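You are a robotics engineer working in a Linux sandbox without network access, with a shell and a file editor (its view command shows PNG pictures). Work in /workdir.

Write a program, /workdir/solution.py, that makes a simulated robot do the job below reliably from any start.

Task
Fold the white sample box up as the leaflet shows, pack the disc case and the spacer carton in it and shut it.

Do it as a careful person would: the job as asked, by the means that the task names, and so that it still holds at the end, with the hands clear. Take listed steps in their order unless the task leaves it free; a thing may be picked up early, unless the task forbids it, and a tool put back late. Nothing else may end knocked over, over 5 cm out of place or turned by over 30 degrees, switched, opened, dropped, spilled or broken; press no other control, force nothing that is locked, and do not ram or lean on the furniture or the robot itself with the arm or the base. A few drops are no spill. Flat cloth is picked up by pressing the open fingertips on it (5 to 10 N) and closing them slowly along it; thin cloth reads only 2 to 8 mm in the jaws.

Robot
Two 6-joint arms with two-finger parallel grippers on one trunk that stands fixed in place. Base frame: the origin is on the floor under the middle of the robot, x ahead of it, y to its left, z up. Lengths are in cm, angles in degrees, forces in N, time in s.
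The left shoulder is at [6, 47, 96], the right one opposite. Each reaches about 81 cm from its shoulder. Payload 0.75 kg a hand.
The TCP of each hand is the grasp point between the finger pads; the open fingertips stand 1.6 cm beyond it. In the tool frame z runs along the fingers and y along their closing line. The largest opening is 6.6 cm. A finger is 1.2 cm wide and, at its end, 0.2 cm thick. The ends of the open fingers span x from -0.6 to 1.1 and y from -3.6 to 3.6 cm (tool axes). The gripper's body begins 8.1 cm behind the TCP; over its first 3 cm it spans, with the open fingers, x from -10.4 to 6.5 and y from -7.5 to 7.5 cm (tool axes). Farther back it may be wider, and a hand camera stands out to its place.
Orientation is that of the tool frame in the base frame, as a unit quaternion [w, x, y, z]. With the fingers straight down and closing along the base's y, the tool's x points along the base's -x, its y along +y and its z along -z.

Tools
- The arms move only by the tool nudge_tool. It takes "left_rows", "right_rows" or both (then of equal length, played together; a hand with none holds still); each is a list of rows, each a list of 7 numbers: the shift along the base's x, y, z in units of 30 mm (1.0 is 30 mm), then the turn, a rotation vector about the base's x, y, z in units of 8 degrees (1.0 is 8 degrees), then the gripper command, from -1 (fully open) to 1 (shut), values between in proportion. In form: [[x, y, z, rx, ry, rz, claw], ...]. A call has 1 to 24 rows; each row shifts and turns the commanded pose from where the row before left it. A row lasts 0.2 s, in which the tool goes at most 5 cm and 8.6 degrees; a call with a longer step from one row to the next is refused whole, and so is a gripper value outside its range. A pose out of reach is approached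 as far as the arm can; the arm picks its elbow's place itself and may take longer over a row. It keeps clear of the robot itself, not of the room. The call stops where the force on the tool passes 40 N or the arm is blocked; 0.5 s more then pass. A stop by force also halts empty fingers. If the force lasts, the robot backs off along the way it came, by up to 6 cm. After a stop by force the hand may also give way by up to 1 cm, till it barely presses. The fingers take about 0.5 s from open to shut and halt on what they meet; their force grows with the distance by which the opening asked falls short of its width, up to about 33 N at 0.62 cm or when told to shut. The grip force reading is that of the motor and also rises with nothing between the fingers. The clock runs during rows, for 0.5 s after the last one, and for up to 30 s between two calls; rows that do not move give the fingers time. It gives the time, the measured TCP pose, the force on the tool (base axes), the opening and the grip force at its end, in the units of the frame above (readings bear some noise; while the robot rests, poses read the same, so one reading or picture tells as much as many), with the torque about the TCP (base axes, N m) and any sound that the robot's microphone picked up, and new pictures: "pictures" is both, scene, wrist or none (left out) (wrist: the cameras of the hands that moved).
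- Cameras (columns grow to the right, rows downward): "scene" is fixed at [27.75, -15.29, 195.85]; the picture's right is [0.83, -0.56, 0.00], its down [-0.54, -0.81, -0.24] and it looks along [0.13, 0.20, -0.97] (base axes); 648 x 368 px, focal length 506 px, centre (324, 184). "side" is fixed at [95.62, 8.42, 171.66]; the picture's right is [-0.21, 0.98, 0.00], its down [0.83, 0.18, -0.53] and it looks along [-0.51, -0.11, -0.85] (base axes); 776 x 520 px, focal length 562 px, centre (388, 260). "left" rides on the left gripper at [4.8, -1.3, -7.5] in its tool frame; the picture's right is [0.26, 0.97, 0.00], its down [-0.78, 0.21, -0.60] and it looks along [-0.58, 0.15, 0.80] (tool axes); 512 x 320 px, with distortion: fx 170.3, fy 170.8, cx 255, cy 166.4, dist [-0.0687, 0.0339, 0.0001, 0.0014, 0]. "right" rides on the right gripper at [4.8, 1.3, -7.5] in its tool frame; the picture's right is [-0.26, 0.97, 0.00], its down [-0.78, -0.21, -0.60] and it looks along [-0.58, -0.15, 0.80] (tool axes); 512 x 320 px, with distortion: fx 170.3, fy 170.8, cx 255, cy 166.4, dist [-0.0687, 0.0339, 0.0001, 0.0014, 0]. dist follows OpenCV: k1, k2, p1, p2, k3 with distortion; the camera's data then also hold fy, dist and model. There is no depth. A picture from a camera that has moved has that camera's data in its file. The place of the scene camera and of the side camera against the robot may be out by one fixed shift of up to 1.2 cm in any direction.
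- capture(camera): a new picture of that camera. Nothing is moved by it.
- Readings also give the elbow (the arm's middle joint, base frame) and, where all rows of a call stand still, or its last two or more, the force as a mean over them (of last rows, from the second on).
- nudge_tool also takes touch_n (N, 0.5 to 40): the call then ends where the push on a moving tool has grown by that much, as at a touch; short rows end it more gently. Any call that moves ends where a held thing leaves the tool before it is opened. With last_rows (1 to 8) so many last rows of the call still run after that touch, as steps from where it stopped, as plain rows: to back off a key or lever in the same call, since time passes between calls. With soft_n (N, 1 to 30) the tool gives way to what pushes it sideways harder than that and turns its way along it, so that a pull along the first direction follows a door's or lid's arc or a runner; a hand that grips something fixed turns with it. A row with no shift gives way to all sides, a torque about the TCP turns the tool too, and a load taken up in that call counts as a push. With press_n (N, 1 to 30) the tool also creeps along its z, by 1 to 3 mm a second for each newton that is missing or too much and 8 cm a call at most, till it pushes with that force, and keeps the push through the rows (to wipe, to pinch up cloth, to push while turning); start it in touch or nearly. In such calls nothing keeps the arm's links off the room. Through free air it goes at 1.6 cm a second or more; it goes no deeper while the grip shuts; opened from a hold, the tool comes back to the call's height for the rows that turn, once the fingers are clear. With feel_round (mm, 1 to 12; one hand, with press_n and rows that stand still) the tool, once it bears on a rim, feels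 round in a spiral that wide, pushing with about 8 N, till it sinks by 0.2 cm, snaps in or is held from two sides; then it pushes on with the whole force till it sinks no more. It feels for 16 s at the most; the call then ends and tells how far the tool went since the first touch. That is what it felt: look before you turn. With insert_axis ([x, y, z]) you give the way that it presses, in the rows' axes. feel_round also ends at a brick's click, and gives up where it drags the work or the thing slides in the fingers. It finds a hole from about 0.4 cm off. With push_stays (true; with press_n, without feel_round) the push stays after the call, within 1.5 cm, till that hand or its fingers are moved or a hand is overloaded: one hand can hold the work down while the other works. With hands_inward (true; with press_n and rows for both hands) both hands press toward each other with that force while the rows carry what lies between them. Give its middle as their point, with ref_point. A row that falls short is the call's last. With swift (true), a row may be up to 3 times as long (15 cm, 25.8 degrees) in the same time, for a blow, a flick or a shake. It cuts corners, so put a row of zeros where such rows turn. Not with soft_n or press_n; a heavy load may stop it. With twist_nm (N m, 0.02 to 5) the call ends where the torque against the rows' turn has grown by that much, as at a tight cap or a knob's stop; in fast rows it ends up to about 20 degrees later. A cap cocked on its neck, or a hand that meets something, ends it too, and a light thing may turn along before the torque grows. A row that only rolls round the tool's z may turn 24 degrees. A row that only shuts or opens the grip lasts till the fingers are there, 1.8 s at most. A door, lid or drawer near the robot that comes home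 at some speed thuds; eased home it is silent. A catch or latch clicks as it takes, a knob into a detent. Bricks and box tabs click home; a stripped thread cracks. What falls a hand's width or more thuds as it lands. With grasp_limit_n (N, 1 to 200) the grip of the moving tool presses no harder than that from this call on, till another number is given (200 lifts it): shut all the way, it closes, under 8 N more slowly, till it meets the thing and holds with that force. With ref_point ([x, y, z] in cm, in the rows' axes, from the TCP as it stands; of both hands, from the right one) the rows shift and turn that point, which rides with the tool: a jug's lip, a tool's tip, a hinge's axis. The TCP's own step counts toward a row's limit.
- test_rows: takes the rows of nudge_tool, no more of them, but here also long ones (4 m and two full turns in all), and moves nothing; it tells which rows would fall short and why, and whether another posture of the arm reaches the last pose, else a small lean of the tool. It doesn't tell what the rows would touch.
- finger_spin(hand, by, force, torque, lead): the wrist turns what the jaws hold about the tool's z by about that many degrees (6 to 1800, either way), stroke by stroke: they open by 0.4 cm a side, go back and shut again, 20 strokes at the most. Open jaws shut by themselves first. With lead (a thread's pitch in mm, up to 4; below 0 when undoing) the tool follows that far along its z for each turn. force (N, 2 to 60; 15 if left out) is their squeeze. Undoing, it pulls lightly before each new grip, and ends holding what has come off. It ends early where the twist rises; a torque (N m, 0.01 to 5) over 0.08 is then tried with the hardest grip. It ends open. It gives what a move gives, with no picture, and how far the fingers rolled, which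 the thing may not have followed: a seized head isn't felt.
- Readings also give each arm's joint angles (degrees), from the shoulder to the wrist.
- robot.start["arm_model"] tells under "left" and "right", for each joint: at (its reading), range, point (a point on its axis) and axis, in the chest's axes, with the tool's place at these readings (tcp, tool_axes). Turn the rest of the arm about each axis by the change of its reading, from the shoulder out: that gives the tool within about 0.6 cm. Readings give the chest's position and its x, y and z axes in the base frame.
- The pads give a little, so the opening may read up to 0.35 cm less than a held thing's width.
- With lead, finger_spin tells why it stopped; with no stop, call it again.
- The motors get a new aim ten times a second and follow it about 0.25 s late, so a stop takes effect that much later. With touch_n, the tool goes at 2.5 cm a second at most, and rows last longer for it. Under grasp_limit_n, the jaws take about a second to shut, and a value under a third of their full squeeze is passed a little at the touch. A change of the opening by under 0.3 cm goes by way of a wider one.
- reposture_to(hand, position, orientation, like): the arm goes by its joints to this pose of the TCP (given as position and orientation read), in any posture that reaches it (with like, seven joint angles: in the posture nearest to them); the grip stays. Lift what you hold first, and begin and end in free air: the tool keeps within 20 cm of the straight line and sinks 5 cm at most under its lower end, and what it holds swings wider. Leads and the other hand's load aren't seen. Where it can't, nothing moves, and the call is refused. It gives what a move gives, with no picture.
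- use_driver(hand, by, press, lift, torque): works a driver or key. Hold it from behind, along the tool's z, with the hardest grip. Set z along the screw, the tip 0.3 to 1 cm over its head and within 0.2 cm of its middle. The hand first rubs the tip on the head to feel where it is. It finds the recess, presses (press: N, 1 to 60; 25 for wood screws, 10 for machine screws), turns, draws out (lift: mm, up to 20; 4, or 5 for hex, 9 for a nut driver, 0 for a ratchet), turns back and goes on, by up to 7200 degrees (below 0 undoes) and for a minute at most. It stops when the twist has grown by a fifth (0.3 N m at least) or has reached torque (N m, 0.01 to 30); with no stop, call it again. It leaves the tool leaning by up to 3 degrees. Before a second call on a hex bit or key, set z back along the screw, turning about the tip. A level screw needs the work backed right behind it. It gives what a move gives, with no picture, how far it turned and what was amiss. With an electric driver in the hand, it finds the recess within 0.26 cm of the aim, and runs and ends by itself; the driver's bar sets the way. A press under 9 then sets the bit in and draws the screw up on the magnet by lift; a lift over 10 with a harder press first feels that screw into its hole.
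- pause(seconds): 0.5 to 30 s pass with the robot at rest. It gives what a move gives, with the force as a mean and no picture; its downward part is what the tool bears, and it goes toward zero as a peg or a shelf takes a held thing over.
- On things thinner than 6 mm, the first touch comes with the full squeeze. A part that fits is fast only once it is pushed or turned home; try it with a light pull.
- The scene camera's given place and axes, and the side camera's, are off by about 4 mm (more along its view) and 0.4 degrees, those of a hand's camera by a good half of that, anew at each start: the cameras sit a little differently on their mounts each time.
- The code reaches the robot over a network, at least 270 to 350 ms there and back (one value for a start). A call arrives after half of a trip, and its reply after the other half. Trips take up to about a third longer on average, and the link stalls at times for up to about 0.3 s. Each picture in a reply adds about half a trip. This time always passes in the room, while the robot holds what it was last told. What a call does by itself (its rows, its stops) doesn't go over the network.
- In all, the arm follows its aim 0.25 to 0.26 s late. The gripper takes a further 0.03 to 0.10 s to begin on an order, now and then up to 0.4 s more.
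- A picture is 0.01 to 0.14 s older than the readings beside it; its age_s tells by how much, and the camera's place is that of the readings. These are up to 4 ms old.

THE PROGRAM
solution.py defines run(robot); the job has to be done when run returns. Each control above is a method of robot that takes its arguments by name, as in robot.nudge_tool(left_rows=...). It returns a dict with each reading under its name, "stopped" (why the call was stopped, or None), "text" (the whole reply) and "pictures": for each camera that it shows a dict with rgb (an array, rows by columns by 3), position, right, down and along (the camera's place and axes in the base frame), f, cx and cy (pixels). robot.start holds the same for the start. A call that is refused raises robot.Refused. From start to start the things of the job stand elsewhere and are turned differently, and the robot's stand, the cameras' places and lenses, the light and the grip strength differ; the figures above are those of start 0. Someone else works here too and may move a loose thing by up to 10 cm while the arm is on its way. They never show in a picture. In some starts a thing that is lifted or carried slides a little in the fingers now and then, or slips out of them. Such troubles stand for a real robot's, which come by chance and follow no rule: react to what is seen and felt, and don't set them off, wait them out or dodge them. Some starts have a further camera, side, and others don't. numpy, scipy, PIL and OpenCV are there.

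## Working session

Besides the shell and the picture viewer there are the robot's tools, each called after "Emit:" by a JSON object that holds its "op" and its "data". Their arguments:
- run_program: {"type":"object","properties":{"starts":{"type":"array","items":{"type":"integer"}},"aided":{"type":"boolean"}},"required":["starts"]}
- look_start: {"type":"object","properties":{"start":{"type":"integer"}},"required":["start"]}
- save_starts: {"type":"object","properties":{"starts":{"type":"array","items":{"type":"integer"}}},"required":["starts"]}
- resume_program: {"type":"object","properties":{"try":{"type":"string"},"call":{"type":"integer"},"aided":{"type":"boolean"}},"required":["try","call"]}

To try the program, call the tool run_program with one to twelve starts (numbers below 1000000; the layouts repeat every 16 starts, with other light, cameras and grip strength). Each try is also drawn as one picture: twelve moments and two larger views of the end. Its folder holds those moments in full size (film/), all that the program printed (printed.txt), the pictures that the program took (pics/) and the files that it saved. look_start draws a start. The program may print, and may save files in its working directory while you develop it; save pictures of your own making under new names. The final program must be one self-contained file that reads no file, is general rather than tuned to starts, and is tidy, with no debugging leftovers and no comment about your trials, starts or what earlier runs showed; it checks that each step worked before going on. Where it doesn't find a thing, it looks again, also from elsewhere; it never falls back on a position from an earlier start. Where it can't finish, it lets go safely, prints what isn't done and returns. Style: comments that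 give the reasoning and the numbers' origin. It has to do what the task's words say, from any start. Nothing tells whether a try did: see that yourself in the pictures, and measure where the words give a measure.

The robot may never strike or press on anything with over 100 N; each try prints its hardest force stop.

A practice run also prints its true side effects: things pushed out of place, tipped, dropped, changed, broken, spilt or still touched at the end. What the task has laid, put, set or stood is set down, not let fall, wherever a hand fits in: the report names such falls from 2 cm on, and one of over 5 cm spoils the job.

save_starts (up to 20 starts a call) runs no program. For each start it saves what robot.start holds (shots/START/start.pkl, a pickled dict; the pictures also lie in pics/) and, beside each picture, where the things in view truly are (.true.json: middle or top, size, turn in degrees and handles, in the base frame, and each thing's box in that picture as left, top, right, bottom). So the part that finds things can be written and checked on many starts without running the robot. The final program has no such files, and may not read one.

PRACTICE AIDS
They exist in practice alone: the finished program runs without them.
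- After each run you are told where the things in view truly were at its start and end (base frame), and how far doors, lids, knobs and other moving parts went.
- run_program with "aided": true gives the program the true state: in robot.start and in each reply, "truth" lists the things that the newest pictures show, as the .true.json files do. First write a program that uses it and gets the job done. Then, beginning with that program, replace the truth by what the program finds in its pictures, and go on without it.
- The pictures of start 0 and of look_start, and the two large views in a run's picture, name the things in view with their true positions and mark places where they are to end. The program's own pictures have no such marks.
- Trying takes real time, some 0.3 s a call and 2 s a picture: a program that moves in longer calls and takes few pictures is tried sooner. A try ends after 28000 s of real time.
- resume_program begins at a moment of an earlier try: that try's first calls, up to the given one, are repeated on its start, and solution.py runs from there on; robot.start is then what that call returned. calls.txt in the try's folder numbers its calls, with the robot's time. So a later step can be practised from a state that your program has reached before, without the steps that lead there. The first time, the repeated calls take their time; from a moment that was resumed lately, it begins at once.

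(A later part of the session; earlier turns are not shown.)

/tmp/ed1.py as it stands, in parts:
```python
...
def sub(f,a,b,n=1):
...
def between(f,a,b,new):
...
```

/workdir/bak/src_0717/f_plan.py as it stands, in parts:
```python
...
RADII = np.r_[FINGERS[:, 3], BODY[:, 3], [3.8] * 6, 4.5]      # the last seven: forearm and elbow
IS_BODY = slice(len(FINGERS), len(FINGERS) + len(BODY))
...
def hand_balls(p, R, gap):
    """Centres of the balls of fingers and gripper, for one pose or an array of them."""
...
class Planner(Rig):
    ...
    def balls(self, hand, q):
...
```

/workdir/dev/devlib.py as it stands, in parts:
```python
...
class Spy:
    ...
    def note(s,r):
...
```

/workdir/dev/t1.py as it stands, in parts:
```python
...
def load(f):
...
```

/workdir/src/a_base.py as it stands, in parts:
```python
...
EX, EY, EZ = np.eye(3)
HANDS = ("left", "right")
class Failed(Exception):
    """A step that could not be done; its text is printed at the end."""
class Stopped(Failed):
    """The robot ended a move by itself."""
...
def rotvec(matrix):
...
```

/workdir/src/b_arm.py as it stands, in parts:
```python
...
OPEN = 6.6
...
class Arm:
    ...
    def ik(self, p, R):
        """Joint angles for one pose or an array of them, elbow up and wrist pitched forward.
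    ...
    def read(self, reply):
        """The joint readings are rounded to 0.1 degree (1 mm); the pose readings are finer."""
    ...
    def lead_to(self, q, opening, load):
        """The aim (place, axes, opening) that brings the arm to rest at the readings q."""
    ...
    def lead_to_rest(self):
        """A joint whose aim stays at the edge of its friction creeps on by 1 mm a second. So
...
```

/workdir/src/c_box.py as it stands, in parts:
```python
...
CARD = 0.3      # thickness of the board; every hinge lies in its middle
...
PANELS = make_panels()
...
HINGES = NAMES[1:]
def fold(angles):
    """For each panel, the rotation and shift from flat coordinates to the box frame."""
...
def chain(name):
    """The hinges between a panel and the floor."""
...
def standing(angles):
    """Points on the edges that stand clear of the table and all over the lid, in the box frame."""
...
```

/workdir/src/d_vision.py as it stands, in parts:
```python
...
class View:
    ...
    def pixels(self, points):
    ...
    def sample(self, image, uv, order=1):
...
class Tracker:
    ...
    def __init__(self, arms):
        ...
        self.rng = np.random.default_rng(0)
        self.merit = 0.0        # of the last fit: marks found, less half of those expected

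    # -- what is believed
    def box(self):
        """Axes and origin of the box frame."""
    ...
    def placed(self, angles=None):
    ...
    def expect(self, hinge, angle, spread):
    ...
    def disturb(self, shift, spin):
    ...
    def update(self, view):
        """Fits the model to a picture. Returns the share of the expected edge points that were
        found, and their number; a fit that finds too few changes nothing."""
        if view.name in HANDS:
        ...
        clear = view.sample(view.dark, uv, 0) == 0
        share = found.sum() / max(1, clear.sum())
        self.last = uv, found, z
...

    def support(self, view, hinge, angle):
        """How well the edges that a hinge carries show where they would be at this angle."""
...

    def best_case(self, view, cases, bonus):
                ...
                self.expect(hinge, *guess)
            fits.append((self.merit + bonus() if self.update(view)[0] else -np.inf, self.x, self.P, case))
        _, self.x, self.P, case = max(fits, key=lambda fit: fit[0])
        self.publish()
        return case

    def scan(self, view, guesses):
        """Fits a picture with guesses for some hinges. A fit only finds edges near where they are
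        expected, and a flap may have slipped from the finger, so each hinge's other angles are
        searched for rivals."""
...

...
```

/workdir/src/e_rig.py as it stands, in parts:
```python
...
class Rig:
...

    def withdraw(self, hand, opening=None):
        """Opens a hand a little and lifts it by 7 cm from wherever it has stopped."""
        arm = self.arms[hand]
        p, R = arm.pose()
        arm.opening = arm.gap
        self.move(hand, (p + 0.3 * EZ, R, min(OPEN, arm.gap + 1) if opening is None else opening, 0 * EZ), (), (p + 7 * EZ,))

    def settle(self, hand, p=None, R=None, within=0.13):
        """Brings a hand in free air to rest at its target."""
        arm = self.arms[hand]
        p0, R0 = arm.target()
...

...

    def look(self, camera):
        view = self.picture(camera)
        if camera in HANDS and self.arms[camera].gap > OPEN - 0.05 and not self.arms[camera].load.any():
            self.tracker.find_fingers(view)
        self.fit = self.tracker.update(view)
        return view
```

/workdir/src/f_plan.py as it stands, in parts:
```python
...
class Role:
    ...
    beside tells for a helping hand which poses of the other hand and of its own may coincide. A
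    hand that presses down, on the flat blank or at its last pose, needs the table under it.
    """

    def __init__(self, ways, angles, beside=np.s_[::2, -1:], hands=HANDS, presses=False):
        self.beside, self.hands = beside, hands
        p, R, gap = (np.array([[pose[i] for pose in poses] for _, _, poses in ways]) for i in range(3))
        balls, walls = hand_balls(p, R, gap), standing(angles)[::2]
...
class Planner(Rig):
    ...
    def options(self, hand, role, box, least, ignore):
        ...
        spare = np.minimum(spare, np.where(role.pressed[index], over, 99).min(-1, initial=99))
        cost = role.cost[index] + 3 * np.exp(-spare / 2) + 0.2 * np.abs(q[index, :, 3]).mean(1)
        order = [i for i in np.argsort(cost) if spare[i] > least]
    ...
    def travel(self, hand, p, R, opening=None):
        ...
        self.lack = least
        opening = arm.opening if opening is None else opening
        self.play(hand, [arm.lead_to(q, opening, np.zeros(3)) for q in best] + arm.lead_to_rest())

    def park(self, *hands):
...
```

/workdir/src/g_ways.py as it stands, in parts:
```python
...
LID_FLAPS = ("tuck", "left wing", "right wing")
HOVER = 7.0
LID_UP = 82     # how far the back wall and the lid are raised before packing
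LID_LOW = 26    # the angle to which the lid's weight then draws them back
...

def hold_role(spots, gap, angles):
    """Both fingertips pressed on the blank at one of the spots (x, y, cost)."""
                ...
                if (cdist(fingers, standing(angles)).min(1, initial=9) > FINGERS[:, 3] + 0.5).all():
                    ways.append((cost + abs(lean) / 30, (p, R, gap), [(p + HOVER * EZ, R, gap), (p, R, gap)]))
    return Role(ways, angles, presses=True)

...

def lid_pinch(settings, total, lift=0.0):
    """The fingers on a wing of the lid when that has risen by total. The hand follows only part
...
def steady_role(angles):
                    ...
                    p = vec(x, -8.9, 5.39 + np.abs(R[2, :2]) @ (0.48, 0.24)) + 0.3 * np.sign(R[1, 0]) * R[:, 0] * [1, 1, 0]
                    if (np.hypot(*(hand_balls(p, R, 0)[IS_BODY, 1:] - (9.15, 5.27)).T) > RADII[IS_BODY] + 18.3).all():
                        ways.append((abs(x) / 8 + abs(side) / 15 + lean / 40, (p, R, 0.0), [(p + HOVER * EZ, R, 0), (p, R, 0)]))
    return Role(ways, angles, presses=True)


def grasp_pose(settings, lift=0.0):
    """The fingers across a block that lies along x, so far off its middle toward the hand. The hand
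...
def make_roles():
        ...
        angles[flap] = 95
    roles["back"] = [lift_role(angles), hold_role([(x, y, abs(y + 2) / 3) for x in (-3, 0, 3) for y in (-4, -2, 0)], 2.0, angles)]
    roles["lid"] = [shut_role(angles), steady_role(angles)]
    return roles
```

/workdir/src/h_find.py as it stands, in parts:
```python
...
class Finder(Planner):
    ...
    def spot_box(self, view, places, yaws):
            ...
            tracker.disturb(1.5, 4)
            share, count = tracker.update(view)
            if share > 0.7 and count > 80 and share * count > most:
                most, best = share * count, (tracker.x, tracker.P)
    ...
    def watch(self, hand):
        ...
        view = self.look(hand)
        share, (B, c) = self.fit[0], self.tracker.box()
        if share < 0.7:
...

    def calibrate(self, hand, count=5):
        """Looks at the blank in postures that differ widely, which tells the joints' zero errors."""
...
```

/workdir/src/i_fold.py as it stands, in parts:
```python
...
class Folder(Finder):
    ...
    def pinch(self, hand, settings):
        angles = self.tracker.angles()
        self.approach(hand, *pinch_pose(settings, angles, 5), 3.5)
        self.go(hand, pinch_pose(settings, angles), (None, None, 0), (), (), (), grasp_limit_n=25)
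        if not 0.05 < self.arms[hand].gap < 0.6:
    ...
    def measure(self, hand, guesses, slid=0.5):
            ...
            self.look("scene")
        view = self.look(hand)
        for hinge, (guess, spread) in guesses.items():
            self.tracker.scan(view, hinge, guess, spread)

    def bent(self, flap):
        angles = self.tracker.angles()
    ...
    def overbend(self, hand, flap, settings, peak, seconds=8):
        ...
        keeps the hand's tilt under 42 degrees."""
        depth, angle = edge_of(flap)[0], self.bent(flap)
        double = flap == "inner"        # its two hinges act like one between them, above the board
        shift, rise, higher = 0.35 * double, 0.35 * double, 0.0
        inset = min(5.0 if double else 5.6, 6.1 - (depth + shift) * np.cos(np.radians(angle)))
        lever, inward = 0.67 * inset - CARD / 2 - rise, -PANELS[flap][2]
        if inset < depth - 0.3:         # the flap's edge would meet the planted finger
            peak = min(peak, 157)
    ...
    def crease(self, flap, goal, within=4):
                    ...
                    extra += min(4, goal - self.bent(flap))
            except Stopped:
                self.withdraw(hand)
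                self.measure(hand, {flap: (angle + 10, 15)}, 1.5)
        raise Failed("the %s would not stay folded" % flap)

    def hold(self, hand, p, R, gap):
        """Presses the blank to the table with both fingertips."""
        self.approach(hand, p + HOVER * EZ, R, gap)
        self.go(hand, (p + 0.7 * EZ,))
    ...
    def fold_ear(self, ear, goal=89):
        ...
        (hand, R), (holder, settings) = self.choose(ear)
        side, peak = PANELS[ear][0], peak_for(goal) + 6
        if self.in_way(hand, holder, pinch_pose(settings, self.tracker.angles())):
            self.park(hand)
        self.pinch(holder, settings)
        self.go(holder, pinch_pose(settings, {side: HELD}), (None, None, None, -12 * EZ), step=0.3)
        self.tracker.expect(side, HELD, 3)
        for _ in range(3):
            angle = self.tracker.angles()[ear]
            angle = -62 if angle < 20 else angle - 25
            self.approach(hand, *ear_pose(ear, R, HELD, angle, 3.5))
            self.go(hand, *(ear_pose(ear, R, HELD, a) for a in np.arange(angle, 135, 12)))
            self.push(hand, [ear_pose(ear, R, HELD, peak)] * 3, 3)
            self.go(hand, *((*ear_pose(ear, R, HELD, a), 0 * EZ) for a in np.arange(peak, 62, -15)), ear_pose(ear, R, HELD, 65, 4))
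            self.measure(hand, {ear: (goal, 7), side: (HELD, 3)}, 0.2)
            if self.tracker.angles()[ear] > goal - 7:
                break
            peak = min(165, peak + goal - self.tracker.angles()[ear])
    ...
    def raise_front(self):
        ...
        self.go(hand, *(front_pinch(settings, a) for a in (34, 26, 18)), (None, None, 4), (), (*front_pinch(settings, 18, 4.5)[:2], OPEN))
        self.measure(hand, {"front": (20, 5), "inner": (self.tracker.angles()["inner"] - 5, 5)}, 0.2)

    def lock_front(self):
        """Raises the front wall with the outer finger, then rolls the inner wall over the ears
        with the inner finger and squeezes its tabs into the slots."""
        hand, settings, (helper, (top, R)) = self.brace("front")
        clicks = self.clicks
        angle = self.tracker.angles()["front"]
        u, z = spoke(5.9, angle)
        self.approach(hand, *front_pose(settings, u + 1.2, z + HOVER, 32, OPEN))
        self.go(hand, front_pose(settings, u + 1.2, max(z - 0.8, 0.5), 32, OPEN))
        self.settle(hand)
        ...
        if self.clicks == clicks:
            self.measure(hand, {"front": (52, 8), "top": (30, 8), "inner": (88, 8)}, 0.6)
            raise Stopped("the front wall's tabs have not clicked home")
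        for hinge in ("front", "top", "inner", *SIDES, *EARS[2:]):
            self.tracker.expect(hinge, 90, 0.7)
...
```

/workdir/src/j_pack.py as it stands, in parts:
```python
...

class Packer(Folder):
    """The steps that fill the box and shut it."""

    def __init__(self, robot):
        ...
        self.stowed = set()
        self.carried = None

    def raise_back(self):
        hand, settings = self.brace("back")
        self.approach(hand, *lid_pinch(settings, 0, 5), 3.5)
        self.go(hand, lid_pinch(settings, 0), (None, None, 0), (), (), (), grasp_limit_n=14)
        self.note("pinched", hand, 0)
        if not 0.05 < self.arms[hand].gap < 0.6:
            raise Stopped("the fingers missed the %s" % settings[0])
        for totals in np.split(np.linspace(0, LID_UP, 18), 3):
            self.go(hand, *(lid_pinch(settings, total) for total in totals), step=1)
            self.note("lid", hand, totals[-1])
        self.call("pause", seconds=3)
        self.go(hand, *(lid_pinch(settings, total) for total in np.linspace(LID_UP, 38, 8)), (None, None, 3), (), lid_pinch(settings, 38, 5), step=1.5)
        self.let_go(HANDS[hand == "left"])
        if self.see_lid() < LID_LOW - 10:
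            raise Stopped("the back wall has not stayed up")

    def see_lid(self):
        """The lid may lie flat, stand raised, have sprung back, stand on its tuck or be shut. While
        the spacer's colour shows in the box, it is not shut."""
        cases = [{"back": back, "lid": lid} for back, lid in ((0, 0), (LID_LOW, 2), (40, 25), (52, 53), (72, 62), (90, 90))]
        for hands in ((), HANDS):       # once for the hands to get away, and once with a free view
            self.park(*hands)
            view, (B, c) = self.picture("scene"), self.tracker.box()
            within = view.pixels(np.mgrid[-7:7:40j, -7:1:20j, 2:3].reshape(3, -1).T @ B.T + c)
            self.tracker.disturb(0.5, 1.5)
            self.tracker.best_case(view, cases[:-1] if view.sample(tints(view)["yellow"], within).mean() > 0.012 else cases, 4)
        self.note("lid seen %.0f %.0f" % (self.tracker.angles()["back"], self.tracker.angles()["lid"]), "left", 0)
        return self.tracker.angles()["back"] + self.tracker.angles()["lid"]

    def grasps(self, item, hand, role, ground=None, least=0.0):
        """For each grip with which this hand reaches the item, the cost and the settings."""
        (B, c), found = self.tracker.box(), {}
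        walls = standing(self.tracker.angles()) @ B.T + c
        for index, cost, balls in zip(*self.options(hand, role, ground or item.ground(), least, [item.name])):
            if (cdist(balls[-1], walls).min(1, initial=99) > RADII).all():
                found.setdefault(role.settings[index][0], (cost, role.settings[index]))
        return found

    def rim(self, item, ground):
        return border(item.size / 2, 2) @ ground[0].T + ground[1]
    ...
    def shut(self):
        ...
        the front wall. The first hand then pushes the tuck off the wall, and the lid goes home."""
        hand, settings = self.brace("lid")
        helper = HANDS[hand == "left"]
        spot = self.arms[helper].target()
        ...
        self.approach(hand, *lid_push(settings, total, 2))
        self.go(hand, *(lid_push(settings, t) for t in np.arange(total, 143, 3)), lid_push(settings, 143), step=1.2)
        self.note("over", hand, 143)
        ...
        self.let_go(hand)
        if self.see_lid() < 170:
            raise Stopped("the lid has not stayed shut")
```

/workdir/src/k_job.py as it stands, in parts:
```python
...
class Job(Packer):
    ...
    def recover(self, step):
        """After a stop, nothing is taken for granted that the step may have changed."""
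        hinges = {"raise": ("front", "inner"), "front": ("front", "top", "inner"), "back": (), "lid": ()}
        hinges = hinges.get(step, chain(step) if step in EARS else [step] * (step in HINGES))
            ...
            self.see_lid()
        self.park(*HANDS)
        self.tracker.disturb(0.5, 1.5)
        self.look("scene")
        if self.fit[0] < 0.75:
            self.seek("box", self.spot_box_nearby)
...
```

```bash
cd /workdir; cat > /tmp/e1.py <<'EOF'
exec(open('/tmp/ed1.py').read())
# ---- tracker: fit lives in the tracker
sub('d_vision.py','''        self.merit = 0.0        # of the last fit: marks found, less half of those expected
''','''        self.share = 0.0        # of the marks that the last fit expected, the part that it found
        self.count = 0          # their number
        self.merit = 0.0        # that number less half of those expected
''')
sub('d_vision.py','''        """Fits the model to a picture. Returns the share of the expected edge points that were
        found, and their number; a fit that finds too few changes nothing."""''','''        """Fits the model to a picture. A fit that finds too few marks changes nothing."""''')
between('d_vision.py','''        share = found.sum() / max(1, clear.sum())''','''    def support(''','''        self.share, self.count = found.sum() / max(1, clear.sum()), found.sum()
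        self.last = uv, found, z
        if self.count < 20 or self.share < 0.45:
            self.x, self.share, self.merit = start, 0.0, -np.inf
            self.publish()
        else:
            self.P = root @ np.linalg.solve(H, root.T)
            self.merit = (found - 0.5 * clear)[kind < 2].sum()      # lines would favour flat hinges
        self.aim(view)

''')
between('d_vision.py','''            fits.append((self.merit + bonus()''','''    def scan(''','''            self.update(view)
            fits.append((self.merit + bonus(), self.x, self.P, self.share, self.count, self.last, case))
        _, self.x, self.P, self.share, self.count, self.last, case = max(fits, key=lambda fit: fit[0])
        self.publish()
        self.aim(view)
        return case

''')
sub('e_rig.py','''    def look(self, camera):
''','''    def look(self, camera, guesses=None):
''')
sub('e_rig.py','''        self.fit = self.tracker.update(view)
''','''        self.tracker.scan(view, guesses or {})
''')
between('e_rig.py','''    def withdraw(''','''    def settle(''','''    def withdraw(self, hand, opening=None):
        """Opens a hand a little and takes it out of the work from wherever it has stopped. The
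        lower fingertip stays in its place meanwhile, as it may stand on something."""
        arm = self.arms[hand]
        (p, R), arm.opening = arm.pose(), arm.gap
        opening = min(OPEN, arm.gap + 1) if opening is None else opening
        p = p + 0.3 * EZ + R[:, 1] * np.clip(4 * R[2, 1], -1, 1) * (opening - arm.gap) / 2
        self.move(hand, (p, R, opening, 0 * EZ), (), (p + 2 * EZ - 2 * R[:, 2],), (p + 5.5 * EZ - 2 * R[:, 2],), step=1.2)

''')
sub('h_find.py','''            share, count = tracker.update(view)
''','''            tracker.update(view)
            share, count = tracker.share, tracker.count
''')
between('h_find.py','''        share, (B, c) = self.fit[0]''','''    def calibrate(''','''        share, (B, c) = self.tracker.share, self.tracker.box()
        if share < 0.7:
            scene = self.look("scene")
            share = max(share, self.tracker.share)
            if self.tracker.share < 0.75 and not self.spot_box_nearby(scene) and share < 0.55:
                raise Stopped("the box is not where it was")
            if np.linalg.norm(self.tracker.box()[1] - c) + 15 * np.linalg.norm(rotvec(B.T @ self.tracker.box()[0])) > 2.5:
                raise Stopped("the box has moved")
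        return view

    def cover(self, view, white):
        """The white board, less the wood, within the outline of the modelled box. Beside one mark
        lie about 15 px of it for each 2 cm that the outline is off."""
        mask = np.zeros(white.shape, np.uint8)
        for name, (R, t) in self.tracker.placed().items():
            cv2.fillPoly(mask, [np.rint(view.pixels(PANELS[name][3] @ R[:, :2].T + t)).astype(np.int32)], 1)
        return white[mask > 0].sum() / 15

    def see(self, hinges, states):
        """Tells by the scene camera in which of several states, given as angles, some hinges are."""
        view = self.picture("scene")
        white = tints(view)["white"]
        self.tracker.disturb(0.5, 1.5)
        self.tracker.best_case(view, [{hinge: (angle, 4) for hinge, angle in zip(hinges, state)} for state in states],
                               lambda: self.cover(view, white))

''')
sub('k_job.py','if self.fit[0] < 0.75:','if self.tracker.share < 0.75:')
between('i_fold.py','''        view = self.look(hand)
        for hinge, (guess, spread) in guesses.items():
            self.tracker.scan''','''    def bent(''','''        self.look(hand, guesses)

''')
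EOF
python3 /tmp/e1.py; sed -i 's/%g\.fit/%(g.tracker.share,g.tracker.count)/g' dev/common.py dev/devlib.py; grep -n "share" dev/common.py dev/devlib.py | cut -c1-80; grep -n "update\|\.fit\|scan" dev/fake.py dev/t22.py dev/t23.py dev/head.py dev/dry.py | cut -c1-260; grep -h "lid seen" runs/062*/out.txt | head -40 | cut -c1-150
```

```text
dev/common.py:11:    print('#%d measured'%g.robot.n,*['%s guess %.0f seen %.1f+-
dev/devlib.py:74:    elif arm: print('   look#%d'%g.robot.n,camera[0],'%.2f %d'%
dev/devlib.py:75:    else: print('   look#%d'%g.robot.n,camera,'%.2f %d'%(g.trac
dev/fake.py:14:        s.r.update({h+'_position':p-R@TIP,h+'_orientation':[w,x,y,z],h+'_joint angles':np.insert(np.degrees(q),2,0)})
dev/fake.py:30:Tracker.update=lambda s,v:(setattr(s,'last',([],[],0)),s.aim(v),(1.,100))[2]
dev/fake.py:37:Item.fit=lambda s,v,sp:1.
dev/fake.py:38:_up=Tracker.update
dev/t22.py:20:    if r['scene']: v=load_view(r['scene']); T.hide(v); sf=T.update(v)
dev/t22.py:21:    v=load_view(r['pic']); T.hide(v); T.scan(v,G); x,P=T.x.copy(),T.P.copy(); fit=T.update(v); T.x,T.P=x,P
dev/t23.py:8:    if r['scene']: v=load_view(r['scene']); T.hide(v); T.update(v)
dev/t23.py:9:    v=load_view(r['pic']); T.hide(v); T.scan(v,G); fit=T.update(v); v.rgb[...,2]+=60*v.dark; v.rgb=v.rgb.clip(0,255)
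dev/head.py:12:    d,n,T=dec(pickle.load(open(path,'rb')),{}); cls=cls or Folder; g=cls.__new__(cls); g.__dict__.update(d); g.T=T; return g
dev/dry.py:7:    g.spot_table(v); g.tracker.put(rot(EZ,b['yaw']),vec(*b['centre'])); g.tracker.update(v); g.tracker.put(rot(EZ,b['yaw']),vec(*b['centre'])); g.tracker.x[2]=74
   #1225 lid seen 8 12 0.0 gap 6.59 g0 F [1. 1. 0.] miss [-0.05 -0.07  0.1 ] RBE=81 RS=90 RW=93 back=1 lid=23 RFE=90 tuck=67 LBE=77 front=90 LS=88 top
   #1448 lid seen -0 22 0.0 gap 6.59 g0 F [-2.  2. -1.] miss [-0.22 -0.03  0.1 ] RBE=81 RS=90 RW=93 back=1 lid=22 RFE=90 tuck=83 LBE=77 front=90 LS=89
   #1450 lid seen 0 22 0.0 gap 6.59 g0 F [-2.  2. -1.] miss [-0.22 -0.03  0.1 ] RBE=81 RS=90 RW=93 back=1 lid=22 RFE=90 tuck=83 LBE=77 front=90 LS=89 
   #1486 lid seen 12 8 0.0 gap 6.59 g0 F [-0.  1. -1.] miss [-0.29 -0.14  0.12] RBE=81 RS=90 RW=93 back=1 lid=24 RFE=90 tuck=83 LBE=77 front=90 LS=89 
   #1488 lid seen 10 15 0.0 gap 6.59 g0 F [-0.  1. -1.] miss [-0.29 -0.14  0.12] RBE=81 RS=90 RW=93 back=1 lid=24 RFE=90 tuck=83 LBE=77 front=90 LS=89
   #1524 lid seen 9 16 0.0 gap 6.59 g0 F [-0.  1. -0.] miss [-0.41 -0.07 -0.17] RBE=81 RS=90 RW=93 back=1 lid=25 RFE=90 tuck=83 LBE=77 front=90 LS=89 
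   #1526 lid seen 9 16 0.0 gap 6.59 g0 F [-0.  1. -0.] miss [-0.41 -0.07 -0.17] RBE=81 RS=90 RW=93 back=1 lid=25 RFE=90 tuck=83 LBE=77 front=90 LS=89 
   #1560 lid seen 9 16 0.0 gap 6.59 g0 F [ 1.  0. -0.] miss [-0.06  0.07  0.07] RBE=81 RS=90 RW=93 back=1 lid=26 RFE=90 tuck=83 LBE=77 front=90 LS=89 
   #1562 lid seen 9 17 0.0 gap 6.59 g0 F [ 1.  0. -0.] miss [-0.06  0.07  0.07] RBE=81 RS=90 RW=93 back=1 lid=26 RFE=90 tuck=83 LBE=77 front=90 LS=89 
   #1599 lid seen 9 16 0.0 gap 6.59 g0 F [ 3. -2.  1.] miss [0.12 0.16 0.33] RBE=81 RS=90 RW=93 back=1 lid=26 RFE=90 tuck=83 LBE=77 front=90 LS=89 top
   #1601 lid seen 10 16 0.0 gap 6.59 g0 F [ 3. -2.  1.] miss [0.12 0.16 0.33] RBE=81 RS=90 RW=93 back=1 lid=26 RFE=90 tuck=83 LBE=77 front=90 LS=89 to
   #1636 lid seen 10 16 0.0 gap 6.59 g0 F [-1. -0. -1.] miss [-0.04  0.3   0.15] RBE=81 RS=90 RW=93 back=1 lid=26 RFE=90 tuck=83 LBE=77 front=90 LS=89
   #930 lid seen 15 5 0.0 gap 6.60 g0 F [ 0.  0. -1.] miss [-0.01 -0.05  0.27] RBE=85 RS=89 back=16 RW=97 lid=2 RFE=90 LBE=86 front=90 LS=89 top=82 LW
   #1105 lid seen 4 1 0.0 gap 6.60 g0 F [-1. -1. -0.] miss [ 0.08 -0.05  0.26] RBE=84 RS=89 back=6 RW=97 RFE=90 LBE=86 front=90 LS=89 top=82 LW=90 tuc
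   #1107 lid seen 4 1 0.0 gap 6.60 g0 F [-1. -1. -0.] miss [ 0.08 -0.05  0.26] RBE=84 RS=89 back=6 RW=97 RFE=90 LBE=86 front=90 LS=89 top=82 LW=90 tuc
   #1142 lid seen 4 2 0.0 gap 6.60 g0 F [-1.  0. -0.] miss [-0.14 -0.05  0.16] RBE=84 RS=89 back=5 RW=97 RFE=90 LBE=86 front=90 LS=89 top=81 LW=90 tuc
   #1144 lid seen 11 -1 0.0 gap 6.60 g0 F [-1.  0. -0.] miss [-0.14 -0.05  0.16] RBE=84 RS=89 back=5 RW=97 RFE=90 LBE=86 front=90 LS=89 top=81 LW=90 t
   #1180 lid seen 3 2 0.0 gap 6.60 g0 F [1. 1. 0.] miss [-0.03  0.   -0.09] RBE=84 RS=89 back=4 RW=97 RFE=90 LBE=86 front=90 LS=89 top=81 LW=90 tuck=6
   #1182 lid seen 3 2 0.0 gap 6.60 g0 F [1. 1. 0.] miss [-0.03  0.   -0.09] RBE=84 RS=89 back=4 RW=97 RFE=90 LBE=86 front=90 LS=89 top=81 LW=90 tuck=6
   #1213 lid seen 12 -5 0.0 gap 6.60 g0 F [-1.  0.  0.] miss [-0.02  0.18  0.07] RBE=84 RS=89 back=4 RW=97 RFE=90 LBE=86 front=90 LS=89 top=81 LW=90 t
   #1215 lid seen 12 -6 0.0 gap 6.60 g0 F [-1.  0.  0.] miss [-0.02  0.18  0.07] RBE=84 RS=89 back=4 RW=97 RFE=90 LBE=86 front=90 LS=89 top=81 LW=90 t
   #1252 lid seen 12 -6 0.0 gap 6.60 g0 F [-0. -0. -0.] miss [-0.22 -0.19 -0.08] RBE=84 RS=89 back=4 RW=97 RFE=90 LBE=86 front=90 LS=89 top=81 LW=90 t
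   #1254 lid seen 12 -6 0.0 gap 6.60 g0 F [-0. -0. -0.] miss [-0.22 -0.19 -0.08] RBE=84 RS=89 back=4 RW=97 RFE=90 LBE=86 front=90 LS=89 top=81 LW=90 t
   #1289 lid seen 12 -6 0.0 gap 6.60 g0 F [ 1. -0.  0.] miss [-0.11 -0.03  0.15] RBE=84 RS=89 back=4 RW=97 RFE=90 LBE=86 front=90 LS=89 top=81 LW=90 t
   #1004 lid seen 24 2 0.0 gap 6.60 g0 F [ 1. -0.  0.] miss [-0.   -0.03  0.11] RS=90 RBE=85 RFE=90 back=27 front=89 top=90 inner=89 LS=90 RW=96 LBE=8
   #1090 lid seen 13 5 0.0 gap 6.60 g0 F [-1. -0.  1.] miss [-0.01 -0.04  0.3 ] RS=90 RBE=85 RFE=90 back=21 front=89 top=90 inner=89 LS=89 RW=96 LBE=8
   #1121 lid seen 49 56 0.0 gap 6.60 g0 F [-1.  1. -1.] miss [-0.07  0.19  0.1 ] RS=90 RBE=85 RFE=90 back=8 front=89 top=90 inner=89 LS=89 RW=96 LBE=8
   #1123 lid seen 49 56 0.0 gap 6.60 g0 F [-1.  1. -1.] miss [-0.07  0.19  0.1 ] RS=90 RBE=85 RFE=90 back=8 front=89 top=90 inner=89 LS=89 RW=96 LBE=8
   #1206 lid seen 93 72 0.0 gap 6.60 g0 F [ 0. -0.  1.] miss [ 0.12 -0.11  0.22] RS=90 RBE=85 RFE=90 back=9 front=89 top=90 inner=90 LS=89 RW=96 LBE=8
   #1352 lid seen 25 4 0.0 gap 6.60 g0 F [-1. -0.  0.] miss [ 0.04 -0.17 -0.07] RS=90 RBE=85 back=29 LS=90 LFE=90 RW=97 RFE=90 lid=-1 front=89 LBE=87 
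   #1487 lid seen 88 90 0.0 gap 6.60 g0 F [ 2. -0.  1.] miss [-0.1   0.14 -0.29] RS=90 RBE=89 back=88 LS=90 LFE=90 RW=97 RFE=90 lid=92 front=89 LBE=89
   #894 lid seen 23 4 0.0 gap 6.59 g0 F [ 0. -0.  0.] miss [-0.07 -0.16  0.04] back=27 LBE=89 LS=91 RBE=89 lid=-1 RS=91 LW=90 front=89 RW=96 LFE=90 to
   #995 lid seen 87 91 0.0 gap 6.59 g0 F [-1. -0.  1.] miss [-0.16 -0.22  0.03] back=88 LBE=89 LS=90 RBE=90 lid=92 RS=91 LW=90 front=89 RW=96 LFE=90 t
   #851 lid seen 100 80 0.0 gap 6.59 g0 F [ 1. -0.  0.] miss [0.05 0.03 0.1 ] LS=90 LBE=86 back=27 LFE=90 LW=90 front=89 lid=-1 inner=88 top=91 RS=90 
   #938 lid seen 15 12 0.0 gap 6.59 g0 F [-0. -1. -0.] miss [-0.03  0.03  0.14] LS=90 LBE=86 back=27 LFE=90 LW=90 front=90 lid=-1 inner=88 top=91 RS=9
   #940 lid seen 25 2 0.0 gap 6.59 g0 F [-0. -1. -0.] miss [-0.03  0.03  0.14] LS=90 LBE=86 back=27 LFE=90 LW=90 front=90 lid=-1 inner=88 top=91 RS=90
   #972 lid seen 52 42 0.0 gap 6.57 g0 F [-0. -1. -0.] miss [0.09 0.03 0.09] LS=90 LBE=90 back=79 LFE=90 LW=90 front=89 lid=46 inner=88 top=91 RS=90 R
   #974 lid seen 48 47 0.0 gap 6.57 g0 F [-0. -1. -0.] miss [0.09 0.03 0.09] LS=90 LBE=90 back=79 LFE=90 LW=90 front=89 lid=46 inner=88 top=91 RS=90 R
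   #1005 lid seen 0 0 0.0 gap 6.59 g0 F [ 1. -1.  0.] miss [-0.01 -0.18 -0.01] LS=92 LBE=114 back=62 LFE=90 LW=93 front=89 lid=46 inner=90 top=89 RS=9
   #1007 lid seen 48 53 0.0 gap 6.59 g0 F [ 1. -1.  0.] miss [ 0.01 -0.18 -0.01] LS=92 LBE=114 back=62 LFE=90 LW=93 front=89 lid=46 inner=90 top=89 RS
```

```bash
cd /workdir; cat > /tmp/e2.py <<'EOF'
exec(open('/tmp/ed1.py').read())
between('h_find.py','''    def see(self''','''    def calibrate(''','''    def see(self, camera, hinges, states):
        """Tells in which of several states, given as angles, some hinges are."""
        view = self.picture(camera)
        white = tints(view)["white"]
        self.tracker.disturb(0.5, 1.5)
        self.tracker.best_case(view, [{hinge: (angle, 4) for hinge, angle in zip(hinges, state)} for state in states],
                               lambda: 0 if camera in HANDS else self.cover(view, white))
        self.note("seen " + " ".join("%.0f" % self.tracker.angles()[hinge] for hinge in hinges), "left", self.tracker.share)

    def see_from_afar(self, hinges, states):
        for hands in ((), HANDS):       # once for the hands to get away, and once with a free view
            self.park(*hands)
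            self.see("scene", hinges, states)

''')
# ---- planner
sub('f_plan.py','''    hand that presses down, on the flat blank or at its last pose, needs the table under it.
    """

    def __init__(self, ways, angles, beside=np.s_[::2, -1:], hands=HANDS, presses=False):
        self.beside, self.hands = beside, hands
''','''    hand that presses down, on the flat blank or at its last pose, needs the table under it. At
    that pose the arm also keeps off the points in swept, through which the other hand takes the lid.
    """

    def __init__(self, ways, angles, beside=np.s_[::2, -1:], hands=HANDS, presses=False, swept=()):
        self.beside, self.hands, self.swept = beside, hands, swept
''')
sub('f_plan.py','''        cost = role.cost[index] + 3''','''        if len(role.swept) and len(index):
            rest = balls[:, -1, IS_BODY.start:]
            apart = cdist(rest.reshape(-1, 3), role.swept @ B.T + c).min(1).reshape(rest.shape[:2])
            spare = np.minimum(spare, (apart - RADII[IS_BODY.start:]).min(1) - 0.5)
        cost = role.cost[index] + 3''')
sub('f_plan.py','''        arm = self.arms[hand]
        goal, _, reach = arm.ik(p, R)
''','''        arm = self.arms[hand]
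        if arm.load.any():
            self.withdraw(hand)
        goal, _, reach = arm.ik(p, R)
''')
sub('f_plan.py','''        opening = arm.opening if opening is None else opening
        self.play(hand, [arm.lead_to(q, opening, np.zeros(3)) for q in best] + arm.lead_to_rest())
''','''        # The fingers open only when they are well away from where they were.
        openings = np.where((np.arange(len(best)) < len(best) // 2) | (opening is None), arm.opening, opening or 0.0)
        self.play(hand, [arm.lead_to(q, gap, np.zeros(3)) for q, gap in zip(best, openings)] + arm.lead_to_rest())
''')
# ---- ways
sub('g_ways.py','def hold_role(spots, gap, angles):','def hold_role(spots, gap, angles, swept=()):')
sub('g_ways.py','''[(p + HOVER * EZ, R, gap), (p, R, gap)]))
    return Role(ways, angles, presses=True)''','''[(p + HOVER * EZ, R, gap), (p, R, gap)]))
    return Role(ways, angles, presses=True, swept=swept)''')
sub('g_ways.py','''def lid_pinch(''','''def lid_sweep(angles, states):
    """Points of the lid and its flaps in these states of back wall and lid."""
    points = np.vstack([standing({**angles, "back": back, "lid": lid})[::2] for back, lid in states])
    return points[points[:, 2] > 7]


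def lid_pinch(''')
between('g_ways.py','''                    if (np.hypot(*(hand_balls(p, R, 0)''','''def grasp_pose''','''                    ways.append((abs(x) / 8 + abs(side) / 15 + lean / 40, (p, R, 0.0), [(p + HOVER * EZ, R, 0), (p, R, 0)]))
    return Role(ways, angles, presses=True, swept=lid_sweep(angles, [(90, lid) for lid in range(-30, 60, 8)]))


''')
sub('g_ways.py','''    roles["back"] = [lift_role(angles), hold_role([(x, y, abs(y + 2) / 3) for x in (-3, 0, 3) for y in (-4, -2, 0)], 2.0, angles)]
''','''    swept = lid_sweep(angles, [lid_angles(total).values() for total in (40, 60, LID_UP)])
    roles["back"] = [lift_role(angles), hold_role([(x, y, abs(y + 2) / 3) for x in (-3, 0, 3) for y in (-4, -2, 0)], 2.0, angles, swept)]
''')
# ---- folding
sub('i_fold.py','''        depth, angle = edge_of(flap)[0], self.bent(flap)
        double = flap == "inner"        # its two hinges act like one between them, above the board
        shift, rise, higher = 0.35 * double, 0.35 * double, 0.0
        inset = min(5.0 if double else 5.6, 6.1 - (depth + shift) * np.cos(np.radians(angle)))
        lever, inward = 0.67 * inset - CARD / 2 - rise, -PANELS[flap][2]
''','''        depth, angle, (_, hinge, out, _) = edge_of(flap)[0], self.bent(flap), PANELS[flap]
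        double = flap == "inner"        # its two hinges act like one between them, above the board
        shift, rise, higher = 0.35 * double, 0.35 * double, 0.0
        M, t = fold(self.tracker.angles())[flap]
        overhang = (M @ (hinge + depth * out - CARD / 2 * EZ) + t - hinge) @ out
        inset = min(5.0 if double else 5.6, OPEN - 0.55 - overhang - shift)       # the outer finger passes the edge by 0.55 cm
        lever, inward = 0.67 * inset - CARD / 2 - rise, -out
''')
between('i_fold.py','''            except Stopped:
                self.withdraw(hand)''','''        raise Failed("the %s would not stay folded" % flap)''','''            except Stopped:
                self.withdraw(hand, OPEN)
                self.go(hand, straddle(flap, settings, 1, 0, OPEN, 6.2))
                self.measure(hand, {flap: (angle + 10, 15)}, 1.5)
            if self.bent(flap) < angle + 2:     # the fingertip holds at some places and postures, and not at others
                role = self.roles[flap][0]
                role.cost += [0.6 * (along == settings[0]) + 0.2 * (flip == settings[2]) for along, _, flip in role.settings]
''')
between('i_fold.py','''        side, peak = PANELS[ear][0], peak_for(goal) + 6''','''            if self.tracker.angles()[ear] > goal - 7''','''        side, peak = PANELS[ear][0], peak_for(goal) + 6
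        held = HELD if "front" in self.todo else 90     # the locked front wall keeps the sides upright
        if self.in_way(hand, holder, pinch_pose(settings, self.tracker.angles())):
            self.park(hand)
        self.pinch(holder, settings)
        self.go(holder, pinch_pose(settings, {side: held}), (None, None, None, -12 * EZ), step=0.3)
        self.tracker.expect(side, held, 3)
        for _ in range(3):
            angle = self.tracker.angles()[ear]
            angle = -62 if angle < 20 else angle - 25
            self.approach(hand, *ear_pose(ear, R, held, angle, 3.5))
            self.go(hand, *(ear_pose(ear, R, held, a) for a in np.arange(angle, 135, 12)))
            self.push(hand, [ear_pose(ear, R, held, peak)] * 3, 3)
            self.go(hand, *((*ear_pose(ear, R, held, a), 0 * EZ) for a in np.arange(peak, 62, -15)), ear_pose(ear, R, held, 65, 4))
            self.measure(hand, {ear: (goal, 7), side: (held, 3)}, 0.2)
''')
sub('i_fold.py','''"inner": (self.tracker.angles()["inner"] - 5, 5)}, 0.2)
''','''"inner": (self.tracker.angles()["inner"] - 5, 5)}, 0.2)

    def see_front(self):
        """The front wall may lie flat, stand ajar, have sprung back, be wedged between the sides, or be locked."""
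        rolled = self.tracker.angles()["top"], self.tracker.angles()["inner"]
        self.see_from_afar(FRONT, [(angle, *rolled) for angle in (0, 18, 35)] + [(52, 30, 88), (88, 30, 88), (90, 90, 90)])

    def redo(self, steps, reason):
        self.todo[:0] = steps
        raise Stopped(reason)
''')
sub('i_fold.py','''        hand, settings, (helper, (top, R)) = self.brace("front")
        clicks = self.clicks
        angle = self.tracker.angles()["front"]
''','''        angle, clicks = self.tracker.angles()["front"], self.clicks
        if angle > 80 and self.bent("inner") > 165 and clicks:     # it had locked before something stopped the step
            return
        if angle < 9:
            self.redo(["raise"], "the front wall has not stayed ajar")
        hand, settings, (helper, (top, R)) = self.brace("front")
''')
sub('i_fold.py','''            self.measure(hand, {"front": (52, 8), "top": (30, 8), "inner": (88, 8)}, 0.6)
            raise Stopped''','''            raise Stopped''')
sub('i_fold.py','for hinge in ("front", "top", "inner", *SIDES, *EARS[2:]):','for hinge in FRONT + SIDES + EARS[2:]:')
sub('g_ways.py','''HOVER = 7.0
''','''FRONT, LID = ("front", "top", "inner"), ("back", "lid")
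HOVER = 7.0
''')
# ---- packing
between('j_pack.py','''    def raise_back(self):''','''    def grasps(''','''    def raise_back(self):
        """Lifts the lid by a wing, so that it stays ajar and a finger gets under its end later."""
        hand, settings = self.brace("back")
        start = self.lid_rise()
        self.approach(hand, *lid_pinch(settings, start, 5), 3.5)
        self.go(hand, lid_pinch(settings, start), (None, None, 0), (), (), (), grasp_limit_n=14)
        self.note("pinched", hand, 0)
        if not 0.05 < self.arms[hand].gap < 0.6:
            raise Stopped("the fingers missed the %s" % settings[0])
        for totals in np.split(np.linspace(start, LID_UP, 18), 3):
            self.go(hand, *(lid_pinch(settings, total) for total in totals), step=1)
            self.note("lid", hand, totals[-1])
        self.call("pause", seconds=3)
        self.go(hand, *(lid_pinch(settings, total) for total in np.linspace(LID_UP, 38, 8)), (None, None, 3), (), lid_pinch(settings, 38, 5), step=1.5)
        self.see(hand, LID, LID_AJAR)
        self.let_go(HANDS[hand == "left"])
        angles = self.tracker.angles()
        if angles["back"] < 12 < angles["lid"]:     # the lid has bent instead: an ear that leans outward blocks the wall
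            for ear in EARS[:2]:
                self.tracker.expect(ear, 70, 8)
            self.redo(EARS[:2], "the back wall is blocked")
        if self.lid_rise() < 14:
            raise Stopped("the back wall has not stayed up")

    def lid_rise(self):
        """The angle under which the lid's end is seen from the foot of the back wall."""
        M, t = fold(self.tracker.angles())["lid"]
        _, y, z = M @ PANELS["tuck"][1] + t - PANELS["back"][1]
        return max(0.0, np.degrees(np.arctan2(z, y)))

    def see_lid(self):
        """Once it has been swung over, the lid may also have sprung back, stand on its tuck or be
        shut. While the spacer's colour shows in the box, it is not shut."""
        view, (B, c) = self.picture("scene"), self.tracker.box()
        within = view.pixels(np.mgrid[-7:7:40j, -7:1:20j, 2:3].reshape(3, -1).T @ B.T + c)
        shut = view.sample(tints(view)["yellow"], within).mean() < 0.012
        self.see_from_afar(LID, LID_AJAR + self.swung * ([(40, 25), (52, 53), (72, 48), (72, 62)] + shut * [(90, 90)]))

''')
sub('j_pack.py','''        self.carried = None

    def raise_back''','''        self.carried = None
        self.swung = False      # whether the lid has been swung over

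    def raise_back''')
sub('j_pack.py','''        hand, settings = self.brace("lid")
''','''        self.see_lid()
        if self.is_shut():
            return
        hand, settings = self.brace("lid")
''')
sub('j_pack.py','''        angles = self.tracker.angles()
        total = max(LID_LOW - 2, min(70, angles["back"] + angles["lid"] - 20))
''','''        total = np.clip(self.lid_rise() - 3, 10, 70)
''')
sub('j_pack.py','''        self.go(hand, *(lid_push(settings, t) for t in np.arange(total, 143, 3))''','''        self.swung = True
        self.go(hand, *(lid_push(settings, t) for t in np.arange(total, 143, 3))''')
sub('j_pack.py','''        if self.see_lid() < 170:
            raise Stopped("the lid has not stayed shut")
''','''        self.see_lid()
        if not self.is_shut():
            raise Stopped("the lid has not stayed shut")

    def is_shut(self):
        return sum(self.tracker.angles()[hinge] for hinge in LID) > 170
''')
sub('j_pack.py','''

class Packer''','''# States of back wall and lid before the lid is swung over: flat, sunk, raised, and bent at the wrong hinge.
LID_AJAR = [(0, 0), (12, 1), (LID_LOW, 1), (3, 23)]


class Packer''')
between('k_job.py','''        hinges = {"raise"''','''        self.park(*HANDS)
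        self.tracker.disturb''','''        hinges = chain(step) if step in EARS else [step] * (step in HINGES and step not in FRONT[:1] + LID)
        guesses = {hinge: (self.tracker.angles()[hinge], 12) for hinge in hinges}
        for hand in sorted(self.free_hands(), key=lambda h: np.linalg.norm(self.local(h)[0]))[:1]:
            if guesses:
                self.measure(hand, guesses, 1.0)
        if step in ("raise", "front"):
            self.see_front()
        if step in LID:
            self.see_lid()
''')
EOF
python3 /tmp/e2.py; cat dev/fake.py; cat dev/dry.py
```

```text
# kinematic dry run of solution.py: python dev/fake.py START [angle]
import sys,json,pickle,os,copy
src=open('/workdir/solution.py').read(); exec(src)
s=int(sys.argv[1]); st=pickle.load(open(f'/workdir/shots/{s%16}/start.pkl','rb')); st['truth']=sum((json.load(open(f'/workdir/shots/{s%16}/pics/000_{c}.true.json'))['things'] for c in st['pictures']),[])
os.makedirs('/tmp/fake',exist_ok=True); os.chdir('/tmp/fake')
class Fake:
    class Refused(Exception): pass
    def __init__(s):
        s.start=st; s.r={k:v for k,v in st.items() if k not in('pictures','truth')}; s.a={h:Arm(h,st) for h in HANDS}; s.c={h:s.a[h].fk(s.a[h].q)[:2] for h in HANDS}; s.q={h:s.a[h].q for h in HANDS}
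    def set(s,h,near=None):
        a=s.a[h]; p,R=s.c[h]; q,_,sp=a.ik(p,R)
        if sp<0 or (q<a.limits[:,0]).any() or (q>a.limits[:,1]).any(): print('FAKE: out of reach',h,q); return
        s.q[h]=q; q=q-a.slack(q)[0]; p,R,_=a.fk(q); x,y,z,w=Rotation.from_matrix(R).as_quat()
        s.r.update({h+'_position':p-R@TIP,h+'_orientation':[w,x,y,z],h+'_joint angles':np.insert(np.degrees(q),2,0)})
    def out(s,**k):
        s.r['t']+=1
        for t in st['truth']:
            if 'now' in t and len(sys.argv)>2: t['now']=float(sys.argv[2])
        return dict(s.r,stopped=None,text='heard click',truth=st['truth'],**{'pictures':{},**k})
    def nudge_tool(s,**k):
        for h in HANDS:
            for row in k.get(h+'_rows',[]):
                assert len(k[h+'_rows'])<=24 and np.linalg.norm(row[:3])<=5/3 and np.linalg.norm(row[3:6])<=8.6/8
                p,R=s.c[h]; R1=turn(np.radians(row[3:6])*8)@R; s.c[h]=p-R@TIP+3*np.array(row[:3])+R1@TIP,R1; s.set(h); o=3.3*(1-row[6]); s.r[h+'_opening']=o+.8 if min(abs(o-4.4),abs(o-4))<1e-6 else max(o,.2)
        return s.out()
    def reposture_to(s,hand,position,orientation,like):
        R=Rotation.from_quat(np.roll(orientation,-1)).as_matrix(); s.c[hand]=np.array(position)+R@TIP,R; s.set(hand,np.radians(like)[JOINTS]); return s.out()
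    def pause(s,seconds): return s.out()
    def capture(s,camera): return s.out(pictures={camera:st['pictures'][camera]})
Tracker.update=lambda s,v:(setattr(s,'last',([],[],0)),s.aim(v),(1.,100))[2]
Tracker.find_fingers=lambda s,v:None
def fm(g,hand,guesses,*a,**k):
    for n,(v,sd) in guesses.items(): g.tracker.expect(n,v if n in('front','back') or v>50 or 'ear' in n else max(v,g.tracker.angles()[n]+25),1)
    print('measured',{n:round(g.tracker.angles()[n]) for n in guesses})
Folder.measure=fm; Folder.note=lambda *a:None
Folder.level=lambda g,h,f,p,t:t
Item.fit=lambda s,v,sp:1.
_up=Tracker.update
def sb(g,v,*a):
    T={t['name']:t for t in st['truth']}['white sample box']; g.tracker.put(rot(EZ,T['yaw']),vec(*T['centre'])); return True
Finder.spot_box=sb
def si(g,v,it):
    if it.c is None:
        T={t['name']:t for t in st['truth']+json.load(open(f'/workdir/shots/{s%16+16}/pics/000_scene.true.json'))['things']}[it.name]; it.c=vec(*T['centre']); it.R=rot(EZ,T['yaw'])
    g.solids[it.name]=Solid.block(it.size,it.c,it.R); return True
Finder.spot_item=si
_rake=Packer.rake
def rk(g,it,h,se): it.c=it.c-3*it.R@se[2]; _rake(g,it,h,se)
Packer.rake=rk
Spy.note=lambda s,r:None
save=lambda *a:None
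LIMIT=3000
run(Fake())
exec(open('/workdir/dev/head.py').read())
import time
class R: Refused=KeyError
def make(s):
    r=R(); r.start=start(s); g=Job(r); v=View('scene',r.start['pictures']['scene']); g.tracker.aim(v)
    T={**truth(s%16),**truth(s%16+16)}; b=T['white sample box']
    g.spot_table(v); g.tracker.put(rot(EZ,b['yaw']),vec(*b['centre'])); g.tracker.update(v); g.tracker.put(rot(EZ,b['yaw']),vec(*b['centre'])); g.tracker.x[2]=74
    g.spot_leaflet(v); v2=View('side',r.start['pictures']['side']); g.spot_leaflet(v2)
    for it in g.items:
        t=T[it.name]; lay(g,it,(rot(EZ,t['yaw']),vec(*t['centre'][:2],74)))
    return g
def lay(g,it,ground):
    it.R=ground[0]; it.c=ground[1]+it.size[2]/2*EZ; g.solids[it.name]=Solid.block(it.size,it.c,it.R)
def setang(g,step):
    A={'raise':{'front':20},'front':dict(front=90,top=90,inner=90),'back':dict(back=40)}.get(step,{step:90} if step in HINGES else {})
    for k,v in A.items(): g.tracker.expect(k,v,1)
def fake(g,out):
    def pick(h,it,s): out.append(' <%s %s %s'%(it.name[:4],h[0],s[0]))
    def place(h,it,s,ground,height):
        lay(g,it,ground()); out.append('->%.0f,%.0f,%.0f a%.0f>'%(*it.c[:2],it.yaw(),g.aside(it,it.ground())) if height<5 else '>')
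    def rake(it,h,s):
        B,c=it.ground(); top=s[0]@s[2]<abs(it.size@s[2])/2-.5; lay(g,it,(B,c-B@s[2]*(1.5 if top else 4))); out.append(' <rake %s %s %d %.0f>'%(it.name[:4],h[0],top,np.degrees(np.arccos(-s[1][2,2]))))
    def relocate(steps):
        place=g.handles() and g.find_place(steps,pinch_role(g.handles(),g.tracker.angles()))
        if not place: raise Failed('no place '+steps[0])
        g.tracker.put(*place[0][-1]); out.append(' [%s: %s %.0f,%.0f,%.0f n%d]'%(steps[0],place[1][0],*g.tracker.x[:2],np.degrees(g.tracker.x[3]),g.found))
    g.pick,g.place,g.rake,g.relocate=pick,place,rake,relocate; g.park=lambda *a:None
if __name__=='__main__':
  for s in map(int,sys.argv[2:]):
    g=make(s); t=time.time(); out=['%d:'%s]; fake(g,out)
    try:
        while g.todo:
            g.tidy(); step=g.next_step()
            if step in [it.name for it in g.items]: g.pack([it for it in g.items if it.name==step][0])
            elif sys.argv[1]=='all': g.choose(step)
            setang(g,step); g.todo.remove(step)
    except Failed as e: out.append(' FAIL %s'%e)
    print(''.join(out),'%.0fs'%(time.time()-t),flush=True)
```

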